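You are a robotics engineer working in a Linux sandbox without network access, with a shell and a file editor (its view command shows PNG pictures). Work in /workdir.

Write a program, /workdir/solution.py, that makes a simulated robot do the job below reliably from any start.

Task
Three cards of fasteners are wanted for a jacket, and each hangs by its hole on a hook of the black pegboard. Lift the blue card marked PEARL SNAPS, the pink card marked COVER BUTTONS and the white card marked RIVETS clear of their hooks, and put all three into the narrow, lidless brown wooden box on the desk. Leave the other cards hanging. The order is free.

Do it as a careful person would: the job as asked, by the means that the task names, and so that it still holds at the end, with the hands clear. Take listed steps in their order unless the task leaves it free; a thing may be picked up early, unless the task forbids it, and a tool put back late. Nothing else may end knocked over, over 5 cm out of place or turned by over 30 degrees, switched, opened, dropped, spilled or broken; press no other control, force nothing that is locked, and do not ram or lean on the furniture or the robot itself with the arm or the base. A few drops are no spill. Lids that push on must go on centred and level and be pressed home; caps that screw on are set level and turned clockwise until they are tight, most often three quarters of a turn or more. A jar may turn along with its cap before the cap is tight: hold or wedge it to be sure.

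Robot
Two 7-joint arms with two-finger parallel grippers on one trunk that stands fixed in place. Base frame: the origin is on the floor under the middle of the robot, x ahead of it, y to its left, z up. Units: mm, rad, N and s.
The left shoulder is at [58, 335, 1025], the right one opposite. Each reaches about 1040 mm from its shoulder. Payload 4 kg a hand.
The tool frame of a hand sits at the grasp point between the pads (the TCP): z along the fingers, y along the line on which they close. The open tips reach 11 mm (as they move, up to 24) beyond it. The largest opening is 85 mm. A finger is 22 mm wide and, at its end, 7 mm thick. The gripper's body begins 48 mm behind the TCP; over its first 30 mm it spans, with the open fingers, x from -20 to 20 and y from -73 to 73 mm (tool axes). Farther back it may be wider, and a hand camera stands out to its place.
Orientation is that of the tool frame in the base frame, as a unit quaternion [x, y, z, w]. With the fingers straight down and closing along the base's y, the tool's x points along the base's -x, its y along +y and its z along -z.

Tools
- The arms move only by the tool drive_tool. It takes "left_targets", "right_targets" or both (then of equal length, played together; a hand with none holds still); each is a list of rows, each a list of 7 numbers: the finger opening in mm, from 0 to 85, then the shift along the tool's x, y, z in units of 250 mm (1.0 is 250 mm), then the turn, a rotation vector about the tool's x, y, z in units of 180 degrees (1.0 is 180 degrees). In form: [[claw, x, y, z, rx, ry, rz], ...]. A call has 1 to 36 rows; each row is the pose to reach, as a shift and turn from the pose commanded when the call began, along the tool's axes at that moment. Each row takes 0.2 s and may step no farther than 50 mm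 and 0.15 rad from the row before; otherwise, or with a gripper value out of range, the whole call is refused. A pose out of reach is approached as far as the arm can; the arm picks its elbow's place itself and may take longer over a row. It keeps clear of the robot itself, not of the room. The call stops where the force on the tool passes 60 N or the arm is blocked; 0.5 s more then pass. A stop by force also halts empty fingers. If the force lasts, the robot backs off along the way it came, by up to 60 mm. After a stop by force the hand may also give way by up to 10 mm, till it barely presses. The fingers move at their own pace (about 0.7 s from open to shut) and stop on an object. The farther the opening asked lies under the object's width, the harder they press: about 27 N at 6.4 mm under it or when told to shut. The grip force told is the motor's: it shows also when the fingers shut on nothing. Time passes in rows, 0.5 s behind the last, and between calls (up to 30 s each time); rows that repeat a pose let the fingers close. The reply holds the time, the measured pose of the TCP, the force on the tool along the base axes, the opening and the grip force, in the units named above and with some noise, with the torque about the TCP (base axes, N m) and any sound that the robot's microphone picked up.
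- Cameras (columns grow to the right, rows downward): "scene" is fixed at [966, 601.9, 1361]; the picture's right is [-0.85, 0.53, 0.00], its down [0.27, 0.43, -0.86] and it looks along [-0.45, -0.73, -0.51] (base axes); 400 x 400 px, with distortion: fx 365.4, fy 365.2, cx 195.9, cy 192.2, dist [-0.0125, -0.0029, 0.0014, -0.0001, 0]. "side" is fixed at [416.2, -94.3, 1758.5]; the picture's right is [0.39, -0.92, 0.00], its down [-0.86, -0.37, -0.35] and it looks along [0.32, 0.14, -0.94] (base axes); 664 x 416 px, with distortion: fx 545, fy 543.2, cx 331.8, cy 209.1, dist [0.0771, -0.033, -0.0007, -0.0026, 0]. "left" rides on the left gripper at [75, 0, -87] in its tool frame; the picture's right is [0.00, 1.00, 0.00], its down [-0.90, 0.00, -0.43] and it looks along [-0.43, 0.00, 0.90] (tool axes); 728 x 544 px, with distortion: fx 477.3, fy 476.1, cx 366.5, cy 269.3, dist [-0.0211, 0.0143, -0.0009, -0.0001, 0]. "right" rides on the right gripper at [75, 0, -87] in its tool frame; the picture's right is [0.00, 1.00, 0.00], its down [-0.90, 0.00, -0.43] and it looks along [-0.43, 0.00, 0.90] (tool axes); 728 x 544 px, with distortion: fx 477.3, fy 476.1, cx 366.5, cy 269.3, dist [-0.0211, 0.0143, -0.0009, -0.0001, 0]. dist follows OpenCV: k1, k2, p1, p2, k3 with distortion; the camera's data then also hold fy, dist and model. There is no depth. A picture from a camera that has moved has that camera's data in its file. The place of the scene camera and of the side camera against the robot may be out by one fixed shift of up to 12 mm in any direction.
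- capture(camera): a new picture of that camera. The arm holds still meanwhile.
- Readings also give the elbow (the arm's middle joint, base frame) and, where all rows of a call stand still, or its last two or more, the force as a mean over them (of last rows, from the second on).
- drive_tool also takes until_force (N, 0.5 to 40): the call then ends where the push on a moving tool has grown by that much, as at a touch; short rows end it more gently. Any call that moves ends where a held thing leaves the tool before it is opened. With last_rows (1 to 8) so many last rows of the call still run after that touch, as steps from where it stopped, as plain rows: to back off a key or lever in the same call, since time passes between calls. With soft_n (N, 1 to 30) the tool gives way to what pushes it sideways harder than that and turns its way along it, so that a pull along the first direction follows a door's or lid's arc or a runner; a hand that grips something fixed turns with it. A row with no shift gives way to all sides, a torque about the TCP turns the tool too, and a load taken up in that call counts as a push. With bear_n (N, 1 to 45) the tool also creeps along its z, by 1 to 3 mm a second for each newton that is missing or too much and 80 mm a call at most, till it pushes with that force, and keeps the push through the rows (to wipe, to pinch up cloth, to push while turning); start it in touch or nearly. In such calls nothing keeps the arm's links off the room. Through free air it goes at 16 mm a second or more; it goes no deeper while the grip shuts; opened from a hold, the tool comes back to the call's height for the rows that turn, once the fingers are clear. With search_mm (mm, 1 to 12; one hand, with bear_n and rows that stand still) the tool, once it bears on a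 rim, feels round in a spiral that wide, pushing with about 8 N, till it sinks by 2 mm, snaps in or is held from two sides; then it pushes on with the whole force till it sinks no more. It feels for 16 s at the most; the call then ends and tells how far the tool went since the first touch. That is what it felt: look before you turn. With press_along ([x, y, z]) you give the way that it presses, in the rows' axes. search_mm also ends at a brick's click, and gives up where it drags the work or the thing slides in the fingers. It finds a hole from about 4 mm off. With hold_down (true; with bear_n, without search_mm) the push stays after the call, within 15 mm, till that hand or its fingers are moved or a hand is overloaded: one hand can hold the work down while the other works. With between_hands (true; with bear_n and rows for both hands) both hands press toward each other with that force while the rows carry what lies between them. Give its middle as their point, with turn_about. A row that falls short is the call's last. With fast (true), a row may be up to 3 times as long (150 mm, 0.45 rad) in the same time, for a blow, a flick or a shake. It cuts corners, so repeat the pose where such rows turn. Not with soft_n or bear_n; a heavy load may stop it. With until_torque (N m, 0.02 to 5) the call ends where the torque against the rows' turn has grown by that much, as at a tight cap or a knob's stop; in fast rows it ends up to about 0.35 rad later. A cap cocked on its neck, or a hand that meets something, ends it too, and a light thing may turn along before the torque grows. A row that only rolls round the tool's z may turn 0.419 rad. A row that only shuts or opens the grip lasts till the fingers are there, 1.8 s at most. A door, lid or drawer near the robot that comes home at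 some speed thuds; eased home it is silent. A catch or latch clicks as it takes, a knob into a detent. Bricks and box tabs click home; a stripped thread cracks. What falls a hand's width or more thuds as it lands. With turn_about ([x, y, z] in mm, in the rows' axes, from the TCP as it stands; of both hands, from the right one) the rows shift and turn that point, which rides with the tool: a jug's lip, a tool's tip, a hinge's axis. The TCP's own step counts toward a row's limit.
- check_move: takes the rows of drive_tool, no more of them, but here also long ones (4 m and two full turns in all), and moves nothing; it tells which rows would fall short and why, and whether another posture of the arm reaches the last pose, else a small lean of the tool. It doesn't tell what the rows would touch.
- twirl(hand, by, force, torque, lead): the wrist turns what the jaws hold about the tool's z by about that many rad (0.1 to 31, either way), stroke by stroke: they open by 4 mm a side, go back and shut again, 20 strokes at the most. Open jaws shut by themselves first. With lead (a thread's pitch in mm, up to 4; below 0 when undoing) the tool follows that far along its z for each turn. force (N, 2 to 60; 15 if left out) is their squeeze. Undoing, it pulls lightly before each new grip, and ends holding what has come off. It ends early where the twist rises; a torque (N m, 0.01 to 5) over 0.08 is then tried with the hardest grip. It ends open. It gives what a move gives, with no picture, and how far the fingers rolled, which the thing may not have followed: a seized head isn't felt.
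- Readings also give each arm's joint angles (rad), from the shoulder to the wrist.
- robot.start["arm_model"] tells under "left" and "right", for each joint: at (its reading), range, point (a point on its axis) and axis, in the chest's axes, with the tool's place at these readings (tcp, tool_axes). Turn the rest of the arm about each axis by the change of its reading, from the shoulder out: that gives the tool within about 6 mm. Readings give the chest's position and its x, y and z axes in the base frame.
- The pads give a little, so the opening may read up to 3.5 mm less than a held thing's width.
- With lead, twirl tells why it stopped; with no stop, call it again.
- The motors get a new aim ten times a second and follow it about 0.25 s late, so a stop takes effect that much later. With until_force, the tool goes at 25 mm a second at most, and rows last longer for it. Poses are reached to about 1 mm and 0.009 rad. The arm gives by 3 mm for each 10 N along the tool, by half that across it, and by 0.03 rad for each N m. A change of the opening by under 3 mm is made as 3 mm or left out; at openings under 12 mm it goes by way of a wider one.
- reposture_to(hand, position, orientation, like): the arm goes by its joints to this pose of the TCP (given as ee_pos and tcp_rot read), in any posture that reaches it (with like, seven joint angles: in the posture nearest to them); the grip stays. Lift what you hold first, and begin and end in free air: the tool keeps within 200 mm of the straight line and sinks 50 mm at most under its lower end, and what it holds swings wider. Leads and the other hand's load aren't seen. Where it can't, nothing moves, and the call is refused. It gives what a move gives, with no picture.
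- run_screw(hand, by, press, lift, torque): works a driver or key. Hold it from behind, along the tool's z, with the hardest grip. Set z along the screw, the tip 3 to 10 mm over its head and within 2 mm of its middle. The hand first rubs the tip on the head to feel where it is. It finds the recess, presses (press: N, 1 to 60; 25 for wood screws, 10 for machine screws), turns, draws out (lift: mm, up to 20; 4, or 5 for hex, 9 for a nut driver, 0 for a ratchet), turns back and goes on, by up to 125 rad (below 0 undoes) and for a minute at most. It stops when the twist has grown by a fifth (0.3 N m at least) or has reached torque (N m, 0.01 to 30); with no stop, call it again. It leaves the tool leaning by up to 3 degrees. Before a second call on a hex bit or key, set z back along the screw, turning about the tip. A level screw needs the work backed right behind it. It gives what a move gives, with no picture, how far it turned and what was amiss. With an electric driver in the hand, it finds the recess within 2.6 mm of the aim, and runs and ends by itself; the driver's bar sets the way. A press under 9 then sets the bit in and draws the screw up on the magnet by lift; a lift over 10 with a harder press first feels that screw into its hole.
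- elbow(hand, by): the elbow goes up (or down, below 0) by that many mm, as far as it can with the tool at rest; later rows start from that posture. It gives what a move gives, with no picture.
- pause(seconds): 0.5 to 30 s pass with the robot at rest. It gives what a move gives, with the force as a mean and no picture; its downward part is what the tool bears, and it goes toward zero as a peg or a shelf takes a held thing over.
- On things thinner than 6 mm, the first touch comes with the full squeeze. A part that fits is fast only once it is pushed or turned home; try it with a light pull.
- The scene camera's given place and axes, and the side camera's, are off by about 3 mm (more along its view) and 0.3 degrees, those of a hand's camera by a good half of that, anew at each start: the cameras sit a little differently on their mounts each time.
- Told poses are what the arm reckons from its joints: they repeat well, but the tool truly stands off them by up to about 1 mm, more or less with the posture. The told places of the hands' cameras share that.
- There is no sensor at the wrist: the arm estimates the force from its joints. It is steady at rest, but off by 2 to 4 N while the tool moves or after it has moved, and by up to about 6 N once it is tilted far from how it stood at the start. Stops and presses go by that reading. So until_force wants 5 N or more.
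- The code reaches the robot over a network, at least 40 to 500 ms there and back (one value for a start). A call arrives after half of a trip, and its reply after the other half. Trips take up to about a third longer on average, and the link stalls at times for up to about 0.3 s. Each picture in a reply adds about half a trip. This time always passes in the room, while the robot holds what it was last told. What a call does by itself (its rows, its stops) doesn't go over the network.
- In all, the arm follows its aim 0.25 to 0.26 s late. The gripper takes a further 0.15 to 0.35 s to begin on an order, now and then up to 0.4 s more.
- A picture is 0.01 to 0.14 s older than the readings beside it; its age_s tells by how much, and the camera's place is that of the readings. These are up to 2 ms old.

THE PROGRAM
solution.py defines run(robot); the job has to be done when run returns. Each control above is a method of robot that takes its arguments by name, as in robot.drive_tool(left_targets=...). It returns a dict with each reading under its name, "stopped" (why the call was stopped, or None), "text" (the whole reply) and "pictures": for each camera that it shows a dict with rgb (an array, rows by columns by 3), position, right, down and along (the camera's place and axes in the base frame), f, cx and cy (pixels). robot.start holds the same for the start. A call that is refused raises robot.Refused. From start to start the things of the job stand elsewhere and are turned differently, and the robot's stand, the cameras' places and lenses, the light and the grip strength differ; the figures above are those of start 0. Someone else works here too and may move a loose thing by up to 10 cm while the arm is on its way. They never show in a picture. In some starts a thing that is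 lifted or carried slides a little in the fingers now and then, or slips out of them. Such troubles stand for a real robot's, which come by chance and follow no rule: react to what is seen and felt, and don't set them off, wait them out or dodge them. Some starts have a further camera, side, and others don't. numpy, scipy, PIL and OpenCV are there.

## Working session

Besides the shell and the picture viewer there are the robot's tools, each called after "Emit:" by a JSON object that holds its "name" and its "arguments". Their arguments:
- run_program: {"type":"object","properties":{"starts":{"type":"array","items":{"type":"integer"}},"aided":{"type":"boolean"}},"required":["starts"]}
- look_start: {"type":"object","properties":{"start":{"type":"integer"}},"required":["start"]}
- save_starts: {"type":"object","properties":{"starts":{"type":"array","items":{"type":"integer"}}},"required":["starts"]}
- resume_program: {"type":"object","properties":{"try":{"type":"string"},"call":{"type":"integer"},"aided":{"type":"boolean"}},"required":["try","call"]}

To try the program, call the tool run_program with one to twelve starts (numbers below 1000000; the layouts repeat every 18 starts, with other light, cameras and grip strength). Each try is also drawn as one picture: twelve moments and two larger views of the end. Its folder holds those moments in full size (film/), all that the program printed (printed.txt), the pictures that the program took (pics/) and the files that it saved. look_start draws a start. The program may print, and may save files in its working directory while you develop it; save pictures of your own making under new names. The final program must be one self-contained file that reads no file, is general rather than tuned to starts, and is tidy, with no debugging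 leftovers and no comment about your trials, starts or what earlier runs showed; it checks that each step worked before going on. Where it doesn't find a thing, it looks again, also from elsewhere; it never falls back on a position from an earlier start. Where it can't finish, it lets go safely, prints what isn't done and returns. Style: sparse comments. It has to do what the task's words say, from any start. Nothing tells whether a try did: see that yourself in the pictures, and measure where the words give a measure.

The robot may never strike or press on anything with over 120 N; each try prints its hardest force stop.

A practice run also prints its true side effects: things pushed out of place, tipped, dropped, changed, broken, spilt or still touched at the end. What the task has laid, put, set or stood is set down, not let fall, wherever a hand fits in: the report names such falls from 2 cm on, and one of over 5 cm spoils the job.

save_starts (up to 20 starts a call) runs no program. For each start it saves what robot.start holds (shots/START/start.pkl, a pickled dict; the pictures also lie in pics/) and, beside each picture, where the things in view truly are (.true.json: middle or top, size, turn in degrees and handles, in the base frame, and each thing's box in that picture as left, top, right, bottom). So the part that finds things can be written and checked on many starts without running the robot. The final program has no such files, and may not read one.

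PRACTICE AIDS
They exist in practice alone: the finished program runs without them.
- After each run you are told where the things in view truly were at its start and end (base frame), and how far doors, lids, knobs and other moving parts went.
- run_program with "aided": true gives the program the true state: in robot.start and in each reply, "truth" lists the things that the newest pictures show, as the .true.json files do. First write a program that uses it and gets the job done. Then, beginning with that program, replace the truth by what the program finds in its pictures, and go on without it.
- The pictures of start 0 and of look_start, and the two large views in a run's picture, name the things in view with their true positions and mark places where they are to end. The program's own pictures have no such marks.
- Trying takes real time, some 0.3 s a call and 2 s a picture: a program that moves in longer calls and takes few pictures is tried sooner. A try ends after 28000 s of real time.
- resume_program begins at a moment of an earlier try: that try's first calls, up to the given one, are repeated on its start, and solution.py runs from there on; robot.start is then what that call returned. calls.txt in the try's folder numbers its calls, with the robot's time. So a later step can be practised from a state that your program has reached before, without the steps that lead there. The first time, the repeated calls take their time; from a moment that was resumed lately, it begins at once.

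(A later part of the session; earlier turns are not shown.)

```bash
cd /workdir; mkdir -p dev; python3 - <<'E'
import pickle, json, glob, numpy as np, cv2
ims=[];sides=[]
for i in range(18):
    s=pickle.load(open(f'shots/{i}/start.pkl','rb'))
    print('==',i, 'L',s['left_ee_pos'],s['left_tcp_rot'],'R',s['right_ee_pos'],s['right_tcp_rot'], s['chest position'])
    print('  scene',s['pictures']['scene']['position'],s['pictures']['scene']['along'],s['pictures']['scene']['rgb'].shape, 'side', s['pictures']['side']['position'] if 'side' in s['pictures'] else None, s['pictures']['left']['rgb'].shape, s['pictures']['left']['f'])
    seen={}
    for f in glob.glob(f'shots/{i}/pics/*.true.json'):
        for t in json.load(open(f))['things']:
            if 'paint' in t['name'] or 'machine' in t['name'] or 'lid' in t['name']: continue
            seen[(t['name'],tuple(t['centre']))]=t
    for k in sorted(seen): 
        t=seen[k]; print('    ',k,t.get('size'),t.get('yaw'),t.get('tilt'))
    im=s['pictures']['scene']['rgb'][:,:,::-1].copy()
    im=cv2.resize(im,(400,400))
    cv2.putText(im,str(i),(5,390),0,1,(0,255,0),2)
    ims.append(im)
    if 'side' in s['pictures']:
        im=cv2.resize(s['pictures']['side']['rgb'][:,:,::-1].copy(),(600,400)); cv2.putText(im,str(i),(5,390),0,1,(0,255,0),2); sides.append(im)
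cv2.imwrite('dev/scenesA.png',np.vstack([np.hstack(ims[r*3:r*3+3]) for r in range(3)]))
cv2.imwrite('dev/scenesB.png',np.vstack([np.hstack(ims[r*3:r*3+3]) for r in range(3,6)]))
print(len(sides))
E
```

```text
== 0 L [458.5, 291.6, 1071.0] [0.0, 1.0, 0.0, 0.001] R [438.1, -140.8, 1049.4] [0.0, 1.0, 0.001, 0.001] [-0.0, 0.0, 1024.9]
  scene [ 966.   601.9 1361. ] [-0.4539 -0.733  -0.5066] (400, 400, 3) side [ 416.2  -94.3 1758.5] (544, 728, 3) 477.3
     ('carved oak box', (737.0, 78.0, 793.0)) [190.0, 85.0, 67.0] -41.0 0
     ('notions card', (567.0, -412.0, 1012.0)) [75.0, 3.0, 130.0] -135.0 2
     ('notions card', (678.0, -324.0, 1011.0)) [75.0, 3.0, 130.0] -135.0 2
     ('notions card', (771.0, -220.0, 1011.0)) [75.0, 3.0, 130.0] -135.0 2
     ('notions card', (864.0, -115.0, 1012.0)) [75.0, 3.0, 130.0] -135.0 2
     ('sunflower sewing box', (516.0, 290.0, 810.0)) [350.0, 150.0, 100.0] 135.0 0
== 1 L [438.6, 137.8, 1134.8] [0.0, 1.0, 0.0, 0.0] R [291.5, -586.1, 1127.8] [0.0, 1.0, 0.0, 0.0] [-0.1, 0.1, 1024.7]
  scene [ 382.4  462.5 1571.7] [ 0.3336 -0.659  -0.6741] (400, 400, 3) side [ 176.1 -230.3 1831.1] (544, 728, 3) 477.3
     ('carved oak box', (733.0, -74.0, 793.0)) [190.0, 85.0, 67.0] -75.0 0
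     ('notions card', (340.0, -651.0, 851.0)) [75.0, 3.0, 130.0] -135.0 2
     ('notions card', (345.0, -657.0, 1011.0)) [75.0, 3.0, 130.0] -135.0 2
     ('notions card', (433.0, -546.0, 852.0)) [75.0, 3.0, 130.0] -135.0 2
     ('notions card', (439.0, -552.0, 1011.0)) [75.0, 3.0, 130.0] -135.0 2
     ('notions card', (532.0, -447.0, 1012.0)) [75.0, 3.0, 130.0] -135.0 2
     ('notions card', (543.0, -459.0, 851.0)) [75.0, 3.0, 130.0] -135.0 2
     ('notions card', (642.0, -360.0, 1011.0)) [75.0, 3.0, 130.0] -135.0 2
     ('notions card', (736.0, -255.0, 1011.0)) [75.0, 3.0, 130.0] -135.0 2
     ('notions card', (829.0, -150.0, 1012.0)) [75.0, 3.0, 130.0] -135.0 2
     ('sunflower sewing box', (481.0, 255.0, 810.0)) [350.0, 150.0, 100.0] 135.0 0
== 2 L [512.5, 181.5, 1037.7] [-0.001, 1.0, -0.001, -0.001] R [288.6, -591.4, 1090.7] [0.0, 1.0, 0.0, 0.0] [0.0, -0.0, 1024.9]
  scene [ 607.4  570.8 1464. ] [ 0.1664 -0.8083 -0.5647] (400, 400, 3) side [ 497.    25.1 1869.6] (544, 728, 3) 477.3
     ('carved oak box', (826.0, -74.0, 793.0)) [190.0, 85.0, 67.0] 49.0 0
     ('notions card', (411.0, -651.0, 851.0)) [75.0, 3.0, 130.0] -135.0 2
     ('notions card', (416.0, -657.0, 1011.0)) [75.0, 3.0, 130.0] -135.0 2
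     ('notions card', (504.0, -546.0, 852.0)) [75.0, 3.0, 130.0] -135.0 2
     ('notions card', (510.0, -552.0, 1011.0)) [75.0, 3.0, 130.0] -135.0 2
     ('notions card', (603.0, -447.0, 1012.0)) [75.0, 3.0, 130.0] -135.0 2
     ('notions card', (713.0, -360.0, 1011.0)) [75.0, 3.0, 130.0] -135.0 2
     ('notions card', (806.0, -255.0, 1011.0)) [75.0, 3.0, 130.0] -135.0 2
     ('notions card', (900.0, -150.0, 1012.0)) [75.0, 3.0, 130.0] -135.0 2
     ('sunflower sewing box', (552.0, 255.0, 810.0)) [350.0, 150.0, 100.0] 135.0 0
== 3 L [436.7, 144.2, 1117.4] [0.0, 1.0, 0.0, 0.0] R [423.3, -179.6, 1065.9] [0.0, 1.0, 0.0, 0.0] [-0.2, -0.2, 1024.7]
  scene [ 486.4  439.7 1526.6] [ 0.2788 -0.6845 -0.6737] (400, 400, 3) side [ 582.9   95.2 2086.4] (544, 728, 3) 477.3
     ('carved oak box', (720.0, -50.0, 793.0)) [190.0, 85.0, 67.0] -43.0 0
     ('notions card', (567.0, -482.0, 1012.0)) [75.0, 3.0, 130.0] -135.0 2
     ('notions card', (678.0, -395.0, 1011.0)) [75.0, 3.0, 130.0] -135.0 2
     ('notions card', (771.0, -290.0, 1011.0)) [75.0, 3.0, 130.0] -135.0 2
     ('notions card', (864.0, -185.0, 1012.0)) [75.0, 3.0, 130.0] -135.0 2
     ('sunflower sewing box', (516.0, 219.0, 810.0)) [350.0, 150.0, 100.0] 135.0 0
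== 4 L [436.3, 145.6, 1059.8] [0.001, 1.0, 0.0, 0.001] R [303.3, -578.8, 1123.5] [-0.001, 1.0, 0.0, 0.0] [-0.1, -0.0, 1024.7]
  scene [ 633.8  589.7 1407.8] [-0.0284 -0.8665 -0.4983] (400, 400, 3) side [ 394.5 -195.8 1874.9] (544, 728, 3) 477.3
     ('carved oak box', (752.0, -26.0, 793.0)) [190.0, 85.0, 67.0] 110.0 0
     ('notions card', (340.0, -651.0, 851.0)) [75.0, 3.0, 130.0] -135.0 2
     ('notions card', (345.0, -657.0, 1011.0)) [75.0, 3.0, 130.0] -135.0 2
     ('notions card', (433.0, -546.0, 852.0)) [75.0, 3.0, 130.0] -135.0 2
     ('notions card', (439.0, -552.0, 1011.0)) [75.0, 3.0, 130.0] -135.0 2
     ('notions card', (532.0, -447.0, 1012.0)) [75.0, 3.0, 130.0] -135.0 2
     ('notions card', (642.0, -360.0, 1011.0)) [75.0, 3.0, 130.0] -135.0 2
     ('notions card', (736.0, -255.0, 1011.0)) [75.0, 3.0, 130.0] -135.0 2
     ('notions card', (829.0, -150.0, 1012.0)) [75.0, 3.0, 130.0] -135.0 2
     ('sunflower sewing box', (481.0, 255.0, 810.0)) [350.0, 150.0, 100.0] 135.0 0
== 5 L [498.8, 215.7, 1041.9] [0.0, 1.0, 0.0, 0.0] R [308.9, -571.4, 1128.7] [0.0, 1.0, 0.0, 0.0] [-0.0, 0.1, 1024.9]
  scene [ 532.6  571.2 1414.7] [ 0.184  -0.7998 -0.5714] (400, 400, 3) side [ 220.  -234.6 1824.1] (544, 728, 3) 477.3
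     ('carved oak box', (660.0, -4.0, 793.0)) [190.0, 85.0, 67.0] 157.0 0
     ('notions card', (304.0, -616.0, 851.0)) [75.0, 3.0, 130.0] -135.0 2
     ('notions card', (310.0, -621.0, 1011.0)) [75.0, 3.0, 130.0] -135.0 2
     ('notions card', (398.0, -511.0, 852.0)) [75.0, 3.0, 130.0] -135.0 2
     ('notions card', (403.0, -517.0, 1011.0)) [75.0, 3.0, 130.0] -135.0 2
     ('notions card', (497.0, -412.0, 1012.0)) [75.0, 3.0, 130.0] -135.0 2
     ('notions card', (607.0, -324.0, 1011.0)) [75.0, 3.0, 130.0] -135.0 2
     ('notions card', (700.0, -220.0, 1011.0)) [75.0, 3.0, 130.0] -135.0 2
     ('notions card', (794.0, -115.0, 1012.0)) [75.0, 3.0, 130.0] -135.0 2
     ('sunflower sewing box', (445.0, 290.0, 810.0)) [350.0, 150.0, 100.0] 135.0 0
== 6 L [426.5, 171.1, 1114.1] [0.0, 1.0, -0.001, 0.001] R [301.3, -580.8, 1106.3] [0.0, 1.0, 0.0, 0.0] [-0.0, 0.0, 1024.8]
  scene [ 854.8  307.4 1617.5] [-0.4328 -0.5111 -0.7426] (400, 400, 3) side [ 384.8 -104.3 1876.5] (544, 728, 3) 477.3
     ('carved oak box', (739.0, -32.0, 793.0)) [190.0, 85.0, 67.0] 131.0 0
     ('notions card', (375.0, -616.0, 851.0)) [75.0, 3.0, 130.0] -135.0 2
     ('notions card', (381.0, -621.0, 1011.0)) [75.0, 3.0, 130.0] -135.0 2
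     ('notions card', (468.0, -511.0, 852.0)) [75.0, 3.0, 130.0] -135.0 2
     ('notions card', (474.0, -517.0, 1011.0)) [75.0, 3.0, 130.0] -135.0 2
     ('notions card', (567.0, -412.0, 1012.0)) [75.0, 3.0, 130.0] -135.0 2
     ('notions card', (579.0, -423.0, 851.0)) [75.0, 3.0, 130.0] -135.0 2
     ('notions card', (678.0, -324.0, 1011.0)) [75.0, 3.0, 130.0] -135.0 2
     ('notions card', (771.0, -220.0, 1011.0)) [75.0, 3.0, 130.0] -135.0 2
     ('notions card', (864.0, -115.0, 1012.0)) [75.0, 3.0, 130.0] -135.0 2
     ('sunflower sewing box', (516.0, 290.0, 810.0)) [350.0, 150.0, 100.0] 135.0 0
== 7 L [438.7, 138.0, 1105.2] [0.0, 1.0, 0.0, 0.0] R [296.4, -582.8, 1164.4] [0.0, 1.0, 0.0, 0.0] [-0.1, 0.1, 1024.9]
  scene [ 540.   377.5 1701.4] [ 0.1079 -0.526  -0.8436] (400, 400, 3) side [ 299.5 -193.8 1879.7] (544, 728, 3) 477.3
     ('carved oak box', (729.0, -39.0, 793.0)) [190.0, 85.0, 67.0] 83.0 0
     ('notions card', (304.0, -616.0, 851.0)) [75.0, 3.0, 130.0] -135.0 2
     ('notions card', (310.0, -621.0, 1011.0)) [75.0, 3.0, 130.0] -135.0 2
     ('notions card', (398.0, -511.0, 852.0)) [75.0, 3.0, 130.0] -135.0 2
     ('notions card', (403.0, -517.0, 1011.0)) [75.0, 3.0, 130.0] -135.0 2
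     ('notions card', (497.0, -412.0, 1012.0)) [75.0, 3.0, 130.0] -135.0 2
     ('notions card', (607.0, -324.0, 1011.0)) [75.0, 3.0, 130.0] -135.0 2
     ('notions card', (700.0, -220.0, 1011.0)) [75.0, 3.0, 130.0] -135.0 2
     ('notions card', (794.0, -115.0, 1012.0)) [75.0, 3.0, 130.0] -135.0 2
     ('sunflower sewing box', (445.0, 290.0, 810.0)) [350.0, 150.0, 100.0] 135.0 0
== 8 L [431.8, 158.6, 1085.4] [0.0, 1.0, 0.0, 0.0] R [435.6, -147.6, 1134.3] [0.0, 1.0, 0.0, 0.0] [0.1, 0.1, 1024.8]
  scene [ 794.7  520.  1399.6] [-0.2712 -0.7876 -0.5532] (400, 400, 3) side [ 374.5  216.4 2036.1] (544, 728, 3) 477.3
     ('carved oak box', (654.0, 2.0, 793.0)) [190.0, 85.0, 67.0] 120.0 0
     ('notions card', (532.0, -447.0, 1012.0)) [75.0, 3.0, 130.0] -135.0 2
     ('notions card', (642.0, -360.0, 1011.0)) [75.0, 3.0, 130.0] -135.0 2
     ('notions card', (736.0, -255.0, 1011.0)) [75.0, 3.0, 130.0] -135.0 2
     ('notions card', (829.0, -150.0, 1012.0)) [75.0, 3.0, 130.0] -135.0 2
     ('sunflower sewing box', (481.0, 255.0, 810.0)) [350.0, 150.0, 100.0] 135.0 0
== 9 L [413.0, 201.5, 1091.3] [0.0, 1.0, 0.0, 0.0] R [304.0, -577.7, 1127.5] [-0.002, 1.0, 0.001, 0.0] [0.1, -0.2, 1024.8]
  scene [ 554.   569.7 1428.4] [ 0.0627 -0.8372 -0.5433] (400, 400, 3) side [ 330.8  -59.4 1853.1] (544, 728, 3) 477.3
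     ('carved oak box', (689.0, -23.0, 793.0)) [190.0, 85.0, 67.0] 162.0 0
     ('notions card', (375.0, -686.0, 851.0)) [75.0, 3.0, 130.0] -135.0 2
     ('notions card', (381.0, -692.0, 1011.0)) [75.0, 3.0, 130.0] -135.0 2
     ('notions card', (468.0, -581.0, 852.0)) [75.0, 3.0, 130.0] -135.0 2
     ('notions card', (474.0, -587.0, 1011.0)) [75.0, 3.0, 130.0] -135.0 2
     ('notions card', (567.0, -482.0, 1012.0)) [75.0, 3.0, 130.0] -135.0 2
     ('notions card', (678.0, -395.0, 1011.0)) [75.0, 3.0, 130.0] -135.0 2
     ('notions card', (771.0, -290.0, 1011.0)) [75.0, 3.0, 130.0] -135.0 2
     ('notions card', (864.0, -185.0, 1012.0)) [75.0, 3.0, 130.0] -135.0 2
     ('sunflower sewing box', (516.0, 219.0, 810.0)) [350.0, 150.0, 100.0] 135.0 0
== 10 L [442.6, 123.6, 1046.5] [0.0, 1.0, 0.0, 0.0] R [268.8, -605.8, 1078.4] [0.0, 1.0, 0.0, 0.0] [-0.1, -0.1, 1024.7]
  scene [ 604.9  563.3 1437.1] [ 0.0178 -0.8611 -0.5081] (400, 400, 3) side [ 277.8   79.3 1830.1] (544, 728, 3) 477.3
     ('carved oak box', (788.0, -125.0, 793.0)) [190.0, 85.0, 67.0] 45.0 0
     ('notions card', (340.0, -651.0, 851.0)) [75.0, 3.0, 130.0] -135.0 2
     ('notions card', (345.0, -657.0, 1011.0)) [75.0, 3.0, 130.0] -135.0 2
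     ('notions card', (433.0, -546.0, 852.0)) [75.0, 3.0, 130.0] -135.0 2
     ('notions card', (439.0, -552.0, 1011.0)) [75.0, 3.0, 130.0] -135.0 2
     ('notions card', (532.0, -447.0, 1012.0)) [75.0, 3.0, 130.0] -135.0 2
     ('notions card', (543.0, -459.0, 851.0)) [75.0, 3.0, 130.0] -135.0 2
     ('notions card', (642.0, -360.0, 1011.0)) [75.0, 3.0, 130.0] -135.0 2
     ('notions card', (736.0, -255.0, 1011.0)) [75.0, 3.0, 130.0] -135.0 2
     ('notions card', (829.0, -150.0, 1012.0)) [75.0, 3.0, 130.0] -135.0 2
     ('sunflower sewing box', (481.0, 255.0, 810.0)) [350.0, 150.0, 100.0] 135.0 0
== 11 L [424.3, 175.3, 1076.2] [0.002, 1.0, 0.0, -0.001] R [294.9, -585.0, 1054.7] [0.0, 1.0, 0.0, 0.0] [-0.2, -0.1, 1024.8]
  scene [ 572.9  465.  1544.4] [ 0.0533 -0.7506 -0.6586] (400, 400, 3) side [  91.  -315.8 1792.1] (544, 728, 3) 477.3
     ('carved oak box', (709.0, -45.0, 793.0)) [190.0, 85.0, 67.0] -40.0 0
     ('notions card', (340.0, -651.0, 851.0)) [75.0, 3.0, 130.0] -135.0 2
     ('notions card', (345.0, -657.0, 1011.0)) [75.0, 3.0, 130.0] -135.0 2
     ('notions card', (433.0, -546.0, 852.0)) [75.0, 3.0, 130.0] -135.0 2
     ('notions card', (439.0, -552.0, 1011.0)) [75.0, 3.0, 130.0] -135.0 2
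     ('notions card', (532.0, -447.0, 1012.0)) [75.0, 3.0, 130.0] -135.0 2
     ('notions card', (543.0, -459.0, 851.0)) [75.0, 3.0, 130.0] -135.0 2
     ('notions card', (642.0, -360.0, 1011.0)) [75.0, 3.0, 130.0] -135.0 2
     ('notions card', (736.0, -255.0, 1011.0)) [75.0, 3.0, 130.0] -135.0 2
     ('notions card', (829.0, -150.0, 1012.0)) [75.0, 3.0, 130.0] -135.0 2
     ('sunflower sewing box', (481.0, 255.0, 810.0)) [350.0, 150.0, 100.0] 135.0 0
== 12 L [417.7, 192.2, 1084.1] [0.0, 1.0, 0.0, 0.0] R [297.9, -583.5, 1147.9] [0.0, 1.0, 0.0, 0.0] [0.1, -0.0, 1024.9]
  scene [ 442.6  599.  1464.6] [ 0.2629 -0.7852 -0.5607] (400, 400, 3) side [ 615.6  106.4 1827. ] (544, 728, 3) 477.3
     ('carved oak box', (733.0, -40.0, 793.0)) [190.0, 85.0, 67.0] -159.0 0
     ('notions card', (340.0, -651.0, 851.0)) [75.0, 3.0, 130.0] -135.0 2
     ('notions card', (345.0, -657.0, 1011.0)) [75.0, 3.0, 130.0] -135.0 2
     ('notions card', (433.0, -546.0, 852.0)) [75.0, 3.0, 130.0] -135.0 2
     ('notions card', (439.0, -552.0, 1011.0)) [75.0, 3.0, 130.0] -135.0 2
     ('notions card', (532.0, -447.0, 1012.0)) [75.0, 3.0, 130.0] -135.0 2
     ('notions card', (642.0, -360.0, 1011.0)) [75.0, 3.0, 130.0] -135.0 2
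     ('notions card', (736.0, -255.0, 1011.0)) [75.0, 3.0, 130.0] -135.0 2
     ('notions card', (829.0, -150.0, 1012.0)) [75.0, 3.0, 130.0] -135.0 2
     ('sunflower sewing box', (481.0, 255.0, 810.0)) [350.0, 150.0, 100.0] 135.0 0
== 13 L [417.4, 192.5, 1103.0] [0.001, 1.0, 0.0, 0.001] R [324.0, -557.1, 1129.2] [0.0, 1.0, 0.0, 0.0] [0.0, -0.0, 1024.8]
  scene [ 435.6  584.6 1490.6] [ 0.3239 -0.7571 -0.5674] (400, 400, 3) side [ 355.3  -94.4 1865.1] (544, 728, 3) 477.3
     ('carved oak box', (754.0, 39.0, 793.0)) [190.0, 85.0, 67.0] 102.0 0
     ('notions card', (411.0, -651.0, 851.0)) [75.0, 3.0, 130.0] -135.0 2
     ('notions card', (416.0, -657.0, 1011.0)) [75.0, 3.0, 130.0] -135.0 2
     ('notions card', (504.0, -546.0, 852.0)) [75.0, 3.0, 130.0] -135.0 2
     ('notions card', (510.0, -552.0, 1011.0)) [75.0, 3.0, 130.0] -135.0 2
     ('notions card', (603.0, -447.0, 1012.0)) [75.0, 3.0, 130.0] -135.0 2
     ('notions card', (713.0, -360.0, 1011.0)) [75.0, 3.0, 130.0] -135.0 2
     ('notions card', (806.0, -255.0, 1011.0)) [75.0, 3.0, 130.0] -135.0 2
     ('notions card', (900.0, -150.0, 1012.0)) [75.0, 3.0, 130.0] -135.0 2
     ('sunflower sewing box', (552.0, 255.0, 810.0)) [350.0, 150.0, 100.0] 135.0 0
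== 14 L [437.5, 143.2, 1060.3] [0.0, 1.0, 0.0, 0.0] R [291.3, -589.3, 1055.1] [0.0, 1.0, 0.0, 0.0] [0.2, -0.0, 1024.9]
  scene [ 844.5  313.9 1566.3] [-0.3715 -0.5864 -0.7198] (400, 400, 3) side [ 363.2 -154.1 1852. ] (544, 728, 3) 477.3
     ('carved oak box', (721.0, -57.0, 793.0)) [190.0, 85.0, 67.0] -72.0 0
     ('notions card', (375.0, -686.0, 851.0)) [75.0, 3.0, 130.0] -135.0 2
     ('notions card', (381.0, -692.0, 1011.0)) [75.0, 3.0, 130.0] -135.0 2
     ('notions card', (468.0, -581.0, 852.0)) [75.0, 3.0, 130.0] -135.0 2
     ('notions card', (474.0, -587.0, 1011.0)) [75.0, 3.0, 130.0] -135.0 2
     ('notions card', (567.0, -482.0, 1012.0)) [75.0, 3.0, 130.0] -135.0 2
     ('notions card', (579.0, -494.0, 851.0)) [75.0, 3.0, 130.0] -135.0 2
     ('notions card', (678.0, -395.0, 1011.0)) [75.0, 3.0, 130.0] -135.0 2
     ('notions card', (771.0, -290.0, 1011.0)) [75.0, 3.0, 130.0] -135.0 2
     ('notions card', (864.0, -185.0, 1012.0)) [75.0, 3.0, 130.0] -135.0 2
     ('sunflower sewing box', (516.0, 219.0, 810.0)) [350.0, 150.0, 100.0] 135.0 0
== 15 L [426.8, 170.9, 1089.2] [0.0, 1.0, 0.0, 0.0] R [296.5, -583.8, 1073.4] [0.0, 1.0, 0.0, 0.0] [-0.2, 0.1, 1024.8]
  scene [ 504.2  558.8 1513.9] [ 0.2073 -0.7587 -0.6176] (400, 400, 3) side [ 498.9   -8.1 1871.1] (544, 728, 3) 477.3
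     ('carved oak box', (746.0, -42.0, 793.0)) [190.0, 85.0, 67.0] -176.0 0
     ('notions card', (340.0, -651.0, 851.0)) [75.0, 3.0, 130.0] -135.0 2
     ('notions card', (345.0, -657.0, 1011.0)) [75.0, 3.0, 130.0] -135.0 2
     ('notions card', (433.0, -546.0, 852.0)) [75.0, 3.0, 130.0] -135.0 2
     ('notions card', (439.0, -552.0, 1011.0)) [75.0, 3.0, 130.0] -135.0 2
     ('notions card', (532.0, -447.0, 1012.0)) [75.0, 3.0, 130.0] -135.0 2
     ('notions card', (543.0, -459.0, 851.0)) [75.0, 3.0, 130.0] -135.0 2
     ('notions card', (642.0, -360.0, 1011.0)) [75.0, 3.0, 130.0] -135.0 2
     ('notions card', (736.0, -255.0, 1011.0)) [75.0, 3.0, 130.0] -135.0 2
     ('notions card', (829.0, -150.0, 1012.0)) [75.0, 3.0, 130.0] -135.0 2
     ('sunflower sewing box', (481.0, 255.0, 810.0)) [350.0, 150.0, 100.0] 135.0 0
== 16 L [409.4, 209.1, 1084.0] [0.0, 1.0, 0.0, 0.0] R [308.8, -574.6, 1110.3] [0.002, 1.0, -0.001, 0.0] [0.1, 0.1, 1024.7]
  scene [ 305.3  493.5 1616.2] [ 0.4081 -0.6064 -0.6824] (400, 400, 3) side [ 192.5 -236.4 1854.7] (544, 728, 3) 477.3
     ('carved oak box', (764.0, -10.0, 793.0)) [190.0, 85.0, 67.0] -19.0 0
     ('notions card', (375.0, -616.0, 851.0)) [75.0, 3.0, 130.0] -135.0 2
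     ('notions card', (381.0, -621.0, 1011.0)) [75.0, 3.0, 130.0] -135.0 2
     ('notions card', (468.0, -511.0, 852.0)) [75.0, 3.0, 130.0] -135.0 2
     ('notions card', (474.0, -517.0, 1011.0)) [75.0, 3.0, 130.0] -135.0 2
     ('notions card', (567.0, -412.0, 1012.0)) [75.0, 3.0, 130.0] -135.0 2
     ('notions card', (579.0, -423.0, 851.0)) [75.0, 3.0, 130.0] -135.0 2
     ('notions card', (678.0, -324.0, 1011.0)) [75.0, 3.0, 130.0] -135.0 2
     ('notions card', (771.0, -220.0, 1011.0)) [75.0, 3.0, 130.0] -135.0 2
     ('notions card', (864.0, -115.0, 1012.0)) [75.0, 3.0, 130.0] -135.0 2
     ('sunflower sewing box', (516.0, 290.0, 810.0)) [350.0, 150.0, 100.0] 135.0 0
== 17 L [432.3, 156.4, 1077.4] [0.0, 1.0, -0.001, 0.0] R [298.8, -582.1, 1161.8] [0.0, 1.0, 0.0, 0.0] [-0.0, 0.0, 1024.6]
  scene [ 400.   539.  1532.9] [ 0.2991 -0.7103 -0.6373] (400, 400, 3) side [ 202.5  -32.2 2202.6] (544, 728, 3) 477.3
     ('carved oak box', (723.0, -35.0, 793.0)) [190.0, 85.0, 67.0] 112.0 0
     ('notions card', (304.0, -616.0, 851.0)) [75.0, 3.0, 130.0] -135.0 2
     ('notions card', (310.0, -621.0, 1011.0)) [75.0, 3.0, 130.0] -135.0 2
     ('notions card', (398.0, -511.0, 852.0)) [75.0, 3.0, 130.0] -135.0 2
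     ('notions card', (403.0, -517.0, 1011.0)) [75.0, 3.0, 130.0] -135.0 2
     ('notions card', (497.0, -412.0, 1012.0)) [75.0, 3.0, 130.0] -135.0 2
     ('notions card', (607.0, -324.0, 1011.0)) [75.0, 3.0, 130.0] -135.0 2
     ('notions card', (700.0, -220.0, 1011.0)) [75.0, 3.0, 130.0] -135.0 2
     ('notions card', (794.0, -115.0, 1012.0)) [75.0, 3.0, 130.0] -135.0 2
     ('sunflower sewing box', (445.0, 290.0, 810.0)) [350.0, 150.0, 100.0] 135.0 0
18
```

View /workdir/dev/scenesA.png

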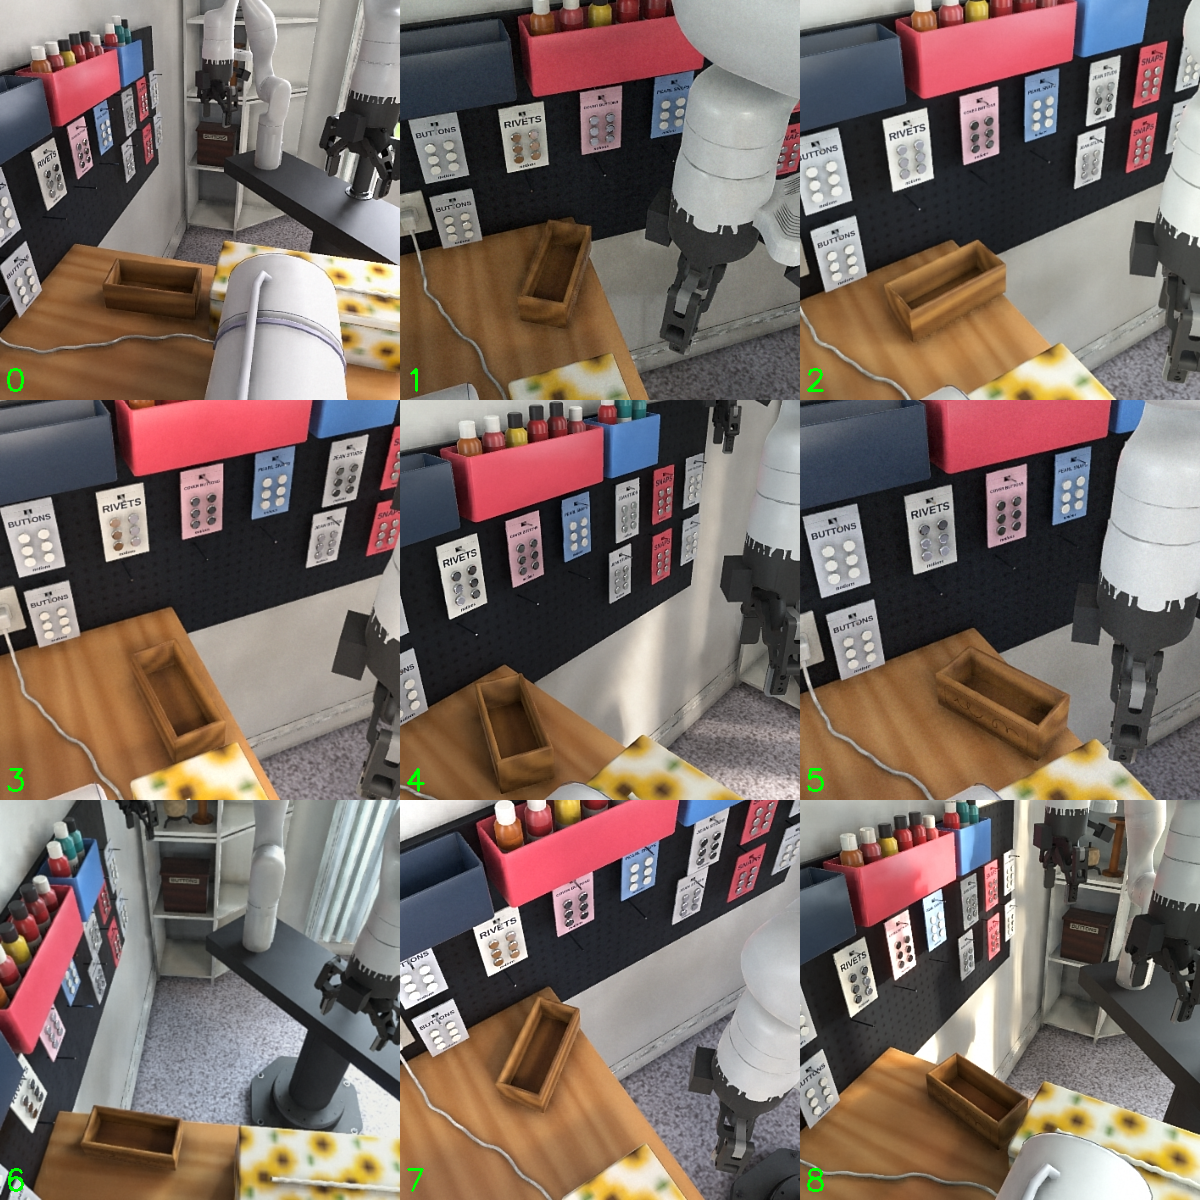

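View /workdir/dev/scenesB.png

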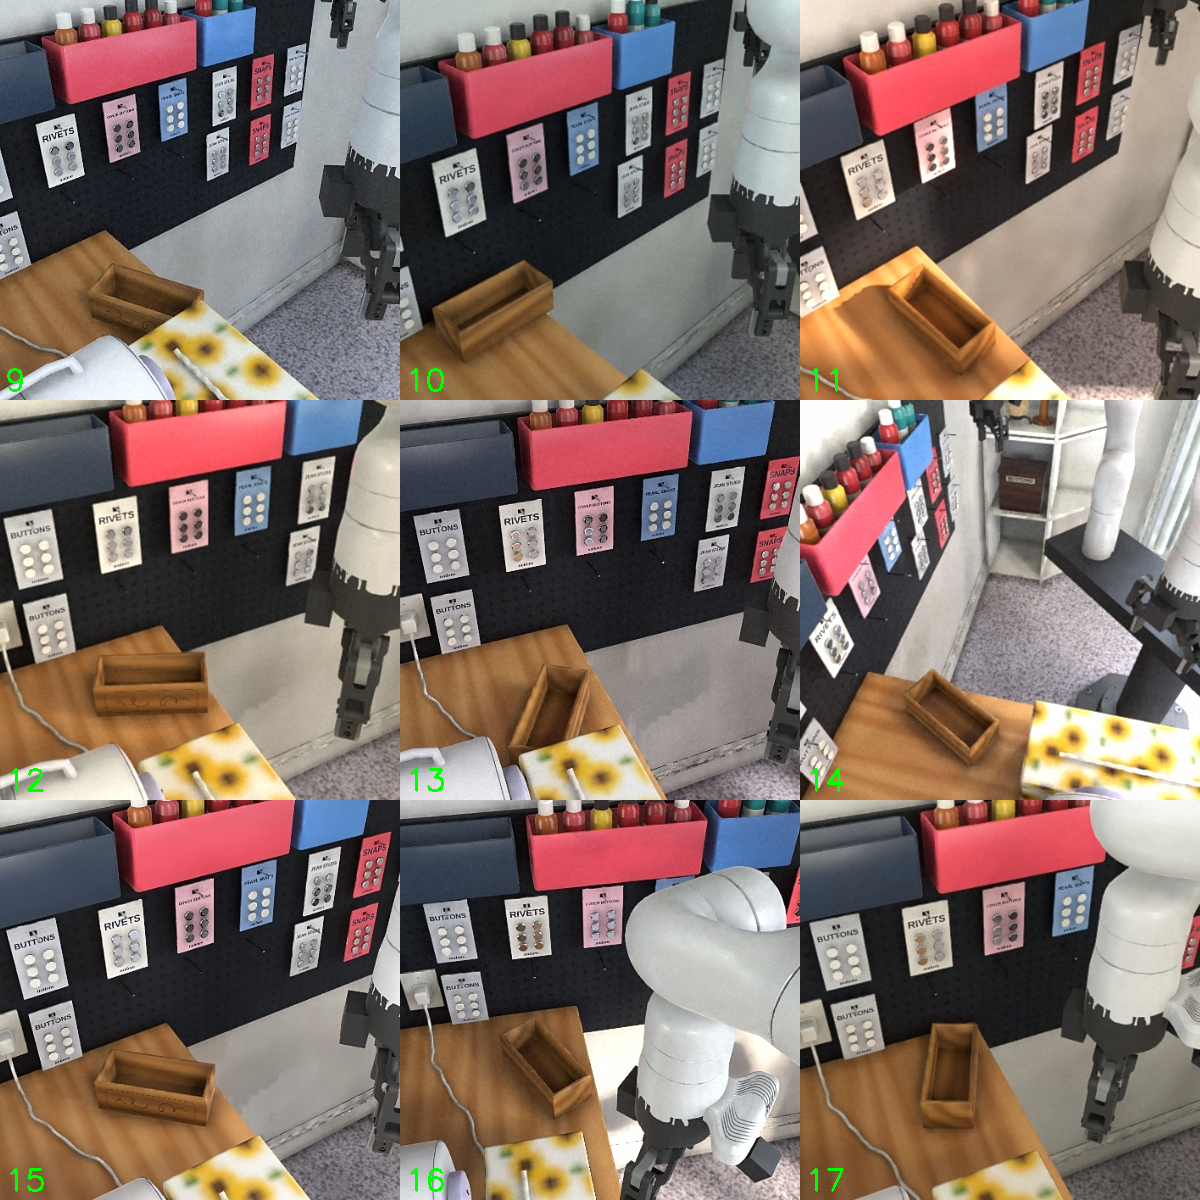

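```bash
cd /workdir; cat > dev/base.py <<'E'
import math
import pickle
import numpy as np
import cv2
from scipy.spatial.transform import Rotation as Rot

UP = np.array([0.0, 0.0, 1.0])
def unit(v):
    v = np.asarray(v, float); return v / np.linalg.norm(v)
def frame(z, xhint):
    z = unit(z); x = unit(np.asarray(xhint, float) - z * np.dot(xhint, z))
    return np.column_stack([x, np.cross(z, x), z])
def rot(axis, deg):
    return Rot.from_rotvec(unit(axis) * math.radians(deg)).as_matrix()
CAM_P = np.array([75.0, 0, -87.0])
CAM_R = frame([-0.431, 0, 0.9025], [0, 1, 0])
def look(eye, target, up=UP):
    a = unit(np.asarray(target, float) - eye)
    Rc = frame(a, np.cross(a, up))
    R = Rc @ CAM_R.T
    return np.asarray(eye, float) - R @ CAM_P, R

class Hand:
    def __init__(s, robot, side):
        s.robot, s.side = robot, side
        s.take(robot.start); s.cp, s.cR = s.p.copy(), s.R.copy(); s.open = min(85.0, s.gap)
    def take(s, r):
        k = s.side + '_'
        s.last = r
        s.p = np.array(r[k + 'ee_pos'], float); s.R = Rot.from_quat(r[k + 'tcp_rot']).as_matrix()
        s.gap = r[k + 'finger_gap']; s.grip = r[k + 'finger_force']; s.q = np.array(r[k + 'joint angles']); s.f = np.array(r[k + 'ft_force'])
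    def path(s, poses, gap=None, step=40.0, turn=0.13, hold=0, **kw):
        if gap is not None: s.open = gap
        seq = []; p0, R0 = s.cp, s.cR
        for p, R in poses:
            p = np.asarray(p, float)
            rv = Rot.from_matrix(R0.T @ R).as_rotvec()
            n = max(1, math.ceil(np.linalg.norm(p - p0) / step), math.ceil(np.linalg.norm(rv) / turn))
            for i in range(1, n + 1):
                seq.append((p0 + (p - p0) * i / n, R0 @ Rot.from_rotvec(rv * i / n).as_matrix()))
            p0, R0 = p, R
        seq += [seq[-1]] * hold
        while seq:
            k = 1
            while k < min(36, len(seq)) and Rot.from_matrix(s.cR.T @ seq[k][1]).magnitude() < 2.8: k += 1
            part, seq = seq[:k], seq[k:]
            rows = [[float(s.open), *map(float, s.cR.T @ (p - s.cp) / 250), *map(float, Rot.from_matrix(s.cR.T @ R).as_rotvec() / math.pi)] for p, R in part]
            r = s.robot.drive_tool(**{s.side + '_targets': rows}, **kw)
            s.take(r); s.cp, s.cR = part[-1]
            e = np.linalg.norm(s.p - s.cp); a = Rot.from_matrix(s.R.T @ s.cR).magnitude()
            print(s.side, 't', r['t'], 'p', s.p, 'err %.1f %.3f' % (e, a), 'q', s.q, 'f', s.f, 'gap', s.gap, s.grip, r['stopped'], list(r['pictures']))
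            if r['stopped'] or e > 5 or a > 0.05:
                print(r['text'])
                s.cp, s.cR = s.p.copy(), s.R.copy()
                return False
        return True
    def go(s, p, R=None, **kw):
        return s.path([(p, s.cR if R is None else R)], **kw)
U = unit([-1, -1, 0]); N = unit([-1, 1, 0])
def B(u, n, z): return u * U + n * N + z * UP
E
cat > dev/e1.py <<'E'
def run(robot):
    R = Hand(robot, 'right'); L = Hand(robot, 'left')
    def shot(h):
        r = robot.capture(camera=h)
        return r
    L.go([330, 520, 1200])
    R.go([438, -141, 1120])
    R.go(R.cp, rot(UP, -90) @ R.cR)
    R.go(R.cp, rot(UP, -90) @ R.cR)
    print(R.last['text'])
    for eye, tg in [(B(-300, -350, 1150), B(-390, -700, 1000)),
                    (B(-330, -480, 1080), B(-390, -700, 1010)),
                    (B(-130, -560, 1080), B(-300, -700, 1030)),
                    (B(-110, -590, 1060), B(-250, -690, 1040))]:
        R.go(*look(eye, tg), hold=1)
        r = shot('right')
    print(r['text'])
    shot('scene'); shot('side')
E
cat dev/base.py dev/e1.py > solution.py
python3 - <<'E'
exec(open('/workdir/dev/base.py').read())
for eye, tg in [(B(-300, -350, 1150), B(-390, -700, 1000)),
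                    (B(-330, -480, 1080), B(-390, -700, 1010)),
                    (B(-130, -560, 1080), B(-300, -700, 1030)),
                    (B(-110, -590, 1060), B(-250, -690, 1040))]:
    p,R=look(eye,tg); w=p-310*R[:,2]
    print(p.round(), p@U, p@N, w.round(), np.linalg.norm(w-[60,-335,1025]))
E
```

```text
[ 538.  -82. 1080.] -322.6100056285291 -437.92779966650204 [ 271.   76. 1063.] 463.6706445120713
[ 657. -154. 1019.] -355.5460378414651 -573.6688054187055 [391.  -2. 973.] 472.1963207946496
[ 589. -294. 1026.] -208.26893994781807 -624.4567740746736 [ 288. -323.  958.] 237.87708147977384
[ 600. -322. 1017.] -196.7445804635922 -651.9604146168515 [ 311. -370.  917.] 275.40380550724336
```

```bash
cd /workdir; cat > dev/e1.py <<'E'
def run(robot):
    R = Hand(robot, 'right'); L = Hand(robot, 'left')
    def shot(h):
        r = robot.capture(camera=h)
        return r
    L.go([330, 520, 1200])
    R.go([438, -141, 1120])
    R.go(R.cp, rot(UP, -110) @ R.cR)
    R.go(R.cp, rot(UP, -110) @ R.cR)
    print(R.last['text'])
    for eye, tg in [(B(-300, -350, 1150), B(-390, -700, 1000)),
                    (B(-330, -480, 1080), B(-390, -700, 1010)),
                    (B(-250, -510, 1080), B(-250, -700, 1010)),
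                    (B(-240, -570, 1080), B(-390, -700, 1020)),
                    (B(-370, -590, 1080), B(-530, -690, 1020)),
                    (B(-470, -500, 1080), B(-530, -690, 1020)),
                    (B(-480, -440, 1100), B(-560, -466, 800)),
                    ]:
        R.go(*look(eye, tg), hold=1)
        r = shot('right')
    print(r['text'])
    shot('scene'); shot('side')
E
cat dev/base.py dev/e1.py > solution.py
python3 - <<'E'
exec(open('/workdir/dev/base.py').read())
for eye, tg in [(B(-300, -350, 1150), B(-390, -700, 1000)),
                    (B(-330, -480, 1080), B(-390, -700, 1010)),
                    (B(-250, -510, 1080), B(-250, -700, 1010)),
                    (B(-240, -570, 1080), B(-390, -700, 1020)),
                    (B(-370, -590, 1080), B(-530, -690, 1020)),
                    (B(-470, -500, 1080), B(-530, -690, 1020)),
                    (B(-480, -440, 1100), B(-560, -466, 800)),]:
    p,R=look(eye,tg); w=p-310*R[:,2]
    print(p.round(), p@U, p@N, w.round(), np.linalg.norm(w-[60,-335,1025]))
E
```

```text
[ 538.  -82. 1080.] -322.6100056285291 -437.92779966650204 [ 271.   76. 1063.] 463.6706445120713
[ 657. -154. 1019.] -355.5460378414651 -573.6688054187055 [391.  -2. 973.] 472.1963207946496
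[ 604. -250. 1013.] -249.99999999999997 -603.5587783335326 [385. -32. 985.] 446.5483658704353
[ 670. -226. 1019.] -313.56835481232736 -633.7592408373504 [ 364. -248.  972.] 320.7364729820251
[ 773. -134. 1018.] -451.8049123564638 -641.1280702227898 [ 474. -203.  975.] 437.0500772164805
[ 772.  -66. 1019.] -499.33518214331116 -592.894743453819 [501.  75. 972.] 604.2509292589245
[651.  29. 985.] -480.814287987933 -440.2646435960782 [ 469.  -64. 1218.] 527.6867505035246
```

Emit:
{"name": "run_program", "arguments": {"starts": [0], "aided": true}}

```text
start 0: the program ran to its end; ended at 29 s after 20 calls; force stops 0; side effects: none; picture: runs/003_start0/film.png
truly, at the start (base frame, mm): notions card middle [678.0, -324.0, 1011.0], turned -135.0 degrees; carved oak box middle [737.0, 78.0, 793.0], turned -41.0 degrees; notions card middle [771.0, -220.0, 1011.0], turned -135.0 degrees; notions card middle [864.0, -115.0, 1012.0], turned -135.0 degrees; sewing box lid middle [516.0, 290.0, 872.0], turned to -0.0 degrees (shut 0.0, open 100.0); sewing machine handwheel middle [629.0, 318.0, 950.0], turned to 0.0 degrees (shut 0.0, open 360.0); sunflower sewing box middle [516.0, 290.0, 810.0], turned 135.0 degrees; sewing machine stitch dial middle [621.0, 433.0, 860.0], turned to 0.0 degrees (shut 0.0, open 120.0); notions card middle [567.0, -412.0, 1012.0], turned -135.0 degrees; paint bottle middle [676.0, -308.0, 1179.0], turned -118.0 degrees; paint bottle middle [616.0, -368.0, 1187.0], turned -125.0 degrees; paint bottle middle [584.0, -400.0, 1195.0], turned -131.0 degrees; paint bottle middle [708.0, -276.0, 1186.0], turned -131.0 degrees; paint bottle middle [552.0, -432.0, 1189.0], turned -124.0 degrees; paint bottle middle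 [740.0, -245.0, 1186.0], turned -143.0 degrees; sewing machine power switch middle [606.0, 433.0, 790.0], slid to 0.0 (shut 0.0, open 20.0)
truly, at the end (base frame, mm): notions card middle [678.0, -324.0, 1011.0], turned -135.0 degrees; carved oak box middle [737.0, 78.0, 793.0], turned -41.0 degrees; notions card middle [771.0, -220.0, 1011.0], turned -135.0 degrees; notions card middle [864.0, -115.0, 1012.0], turned -135.0 degrees; sewing machine handwheel middle [629.0, 318.0, 950.0], turned to 0.0 degrees (shut 0.0, open 360.0); sewing box lid middle [516.0, 290.0, 872.0], turned to -0.0 degrees (shut 0.0, open 100.0); sewing machine cord middle [859.0, 138.0, 769.0]; paint bottle middle [835.0, -149.0, 1183.0], turned -154.0 degrees; paint bottle middle [803.0, -181.0, 1183.0], turned -122.0 degrees; notions card middle [975.0, -27.0, 1011.0], turned -135.0 degrees; paint bottle middle [771.0, -213.0, 1183.0], turned -139.0 degrees; notions card middle [969.0, -22.0, 851.0], turned -135.0 degrees; sunflower sewing box middle [516.0, 290.0, 810.0], turned 135.0 degrees; paint bottle middle [740.0, -245.0, 1186.0], turned -143.0 degrees; paint bottle middle [708.0, -276.0, 1186.0], turned -131.0 degrees; paint bottle middle [676.0, -308.0, 1179.0], turned -118.0 degrees
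truly, parts that move: sewing box lid turns from 0 (shut) to 100 (open) degrees: -0 at the start, -0 to -0 on the way, -0 at the end; sewing machine handwheel turns from 0 (shut) to 360 (open) degrees: 0 at the start, 0 to 0 on the way, 0 at the end; sewing machine stitch dial turns from 0 (shut) to 120 (open) degrees: 0 at the start, 0 to 0 on the way, 0 at the end; sewing machine power switch slides from 0 (shut) to 20 (open) mm: 0 at the start, 0 to 0 on the way, 0 at the end
left t 3.2 p [ 330.8  519.3 1200.5] err 1.2 0.002 q [-1.581  0.562 -1.869  1.285  0.586  1.97   3.058] f [ 0.   0.5 -0.8] gap 85.2 0.0 None []
right t 4.2 p [ 437.7 -140.9 1120.6] err 0.7 0.003 q [-0.005  0.325 -0.686  1.304  0.204  1.58   2.491] f [ 0.2 -1.1 -0.7] gap 85.2 0.0 None []
right t 7.9 p [ 437.9 -140.5 1121. ] err 1.1 0.004 q [ 0.229  0.278 -0.332  1.307  0.091  1.567  0.675] f [-1.  -0.3 -0.5] gap 85.2 0.1 None []
right t 11.5 p [ 438.1 -140.4 1120.3] err 0.7 0.004 q [ 0.44   0.265 -0.026  1.311  0.002  1.571 -1.162] f [-0.6 -0.4 -1.1] gap 85.2 0.1 None []
t: 11.5
left_ee_pos: [331.0, 519.2, 1200.5]
left_tcp_rot: [0.0, 1.0, 0.001, 0.001]
left_ft_force: [-0.3, 0.9, -0.9]
left_ft_torque: [-0.14, -0.16, 0.03]
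left_finger_gap: 85.2
left_finger_force: 0.0
left_joint angles: [-1.581, 0.562, -1.869, 1.283, 0.586, 1.97, 3.058]
left_elbow: [43.9, 549.0, 1384.1]
right_ee_pos: [438.1, -140.4, 1120.3]
right_tcp_rot: [0.94, -0.342, -0.003, 0.0]
right_ft_force: [-0.6, -0.4, -1.1]
right_ft_torque: [0.08, 0.03, 0.01]
right_finger_gap: 85.2
right_finger_force: 0.1
right_joint angles: [0.44, 0.265, -0.026, 1.311, 0.002, 1.571, -1.162]
right_elbow: [162.0, -288.0, 1430.9]
right joints allow a turn about the tool's z of: [1.92, -5.061]
chest position: [-0.0, 0.0, 1024.9]
chest axes: [[1.0, 0.0, 0.0], [0.0, 1.0, 0.0], [0.0, 0.0, 1.0]]
right t 14.9 p [ 537.8  -81.2 1079.9] err 0.4 0.004 q [ 1.192  0.761  0.157  1.826  1.51   1.543 -2.574] f [-1.3  1.4 -1.9] gap 85.2 0.0 None []
right t 16.7 p [ 657.  -154.4 1018.4] err 0.3 0.004 q [ 0.96   0.977  0.276  1.792  1.773  1.407 -2.817] f [-1.2  2.  -0.1] gap 85.2 0.0 None []
right t 18.3 p [ 603.3 -250.2 1013.7] err 0.5 0.006 q [ 0.915  0.927  0.26   1.883  1.559  1.452 -2.791] f [-2.4  3.5 -1.3] gap 85.2 0.0 None []
right t 20.9 p [ 669.3 -226.3 1018.7] err 0.7 0.006 q [ 0.175  0.908 -0.122  2.283  2.972  1.782 -3.054] f [-1.9  2.1  0.2] gap 85.2 0.1 None []
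right t 22.8 p [ 772.6 -132.6 1017.7] err 1.3 0.017 q [ 0.262  0.935 -0.072  1.897  3.054  1.4   -3.058] f [-2.4  1.1 -0.7] gap 85.2 0.0 None []
right t 25.0 p [ 772.5  -65.7 1018.5] err 0.8 0.002 q [ 0.602  1.168 -0.286  1.234  2.129  1.602 -2.354] f [-1.2  1.7 -0.9] gap 85.2 0.1 None []
right t 28.4 p [650.8  28.9 984.8] err 0.6 0.006 q [ 0.056  0.735 -0.902  1.555  1.299  0.649 -1.065] f [-0.4 -1.6 -0.4] gap 85.2 0.0 None []
taken
```

```bash
cd /workdir; ls runs/003_start0 runs/003_start0/pics runs/003_start0/film; cat runs/003_start0/calls.txt | cut -c1-150
```

```text
runs/003_start0:
calls.txt
film
film.png
pics
printed.txt
solution.py

runs/003_start0/film:
00_0s.png
01_8s.png
02_8s.png
03_15s.png
04_15s.png
05_21s.png
06_21s.png
07_28s.png
08_28s.png
09_29s.png
10_29s.png
11_29s.png

runs/003_start0/pics:
000_left.json
000_left.png
000_right.json
000_right.png
000_scene.json
000_scene.png
000_side.json
000_side.png
008_right.json
008_right.png
010_right.json
010_right.png
012_right.json
012_right.png
015_right.json
015_right.png
017_right.json
017_right.png
019_right.json
019_right.png
022_right.json
022_right.png
023_scene.json
023_scene.png
024_side.json
024_side.png
1 3.2 s drive_tool
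2 4.2 s drive_tool
3 7.9 s drive_tool
4 11.5 s drive_tool
5 14.9 s drive_tool
6 15.0 s capture
7 16.7 s drive_tool
8 16.8 s capture
9 18.3 s drive_tool
10 18.4 s capture
11 20.9 s drive_tool
12 21.0 s capture
13 22.8 s drive_tool
14 22.9 s capture
15 25.0 s drive_tool
16 25.1 s capture
17 28.4 s drive_tool
18 28.6 s capture
19 28.7 s capture
20 28.9 s capture
```

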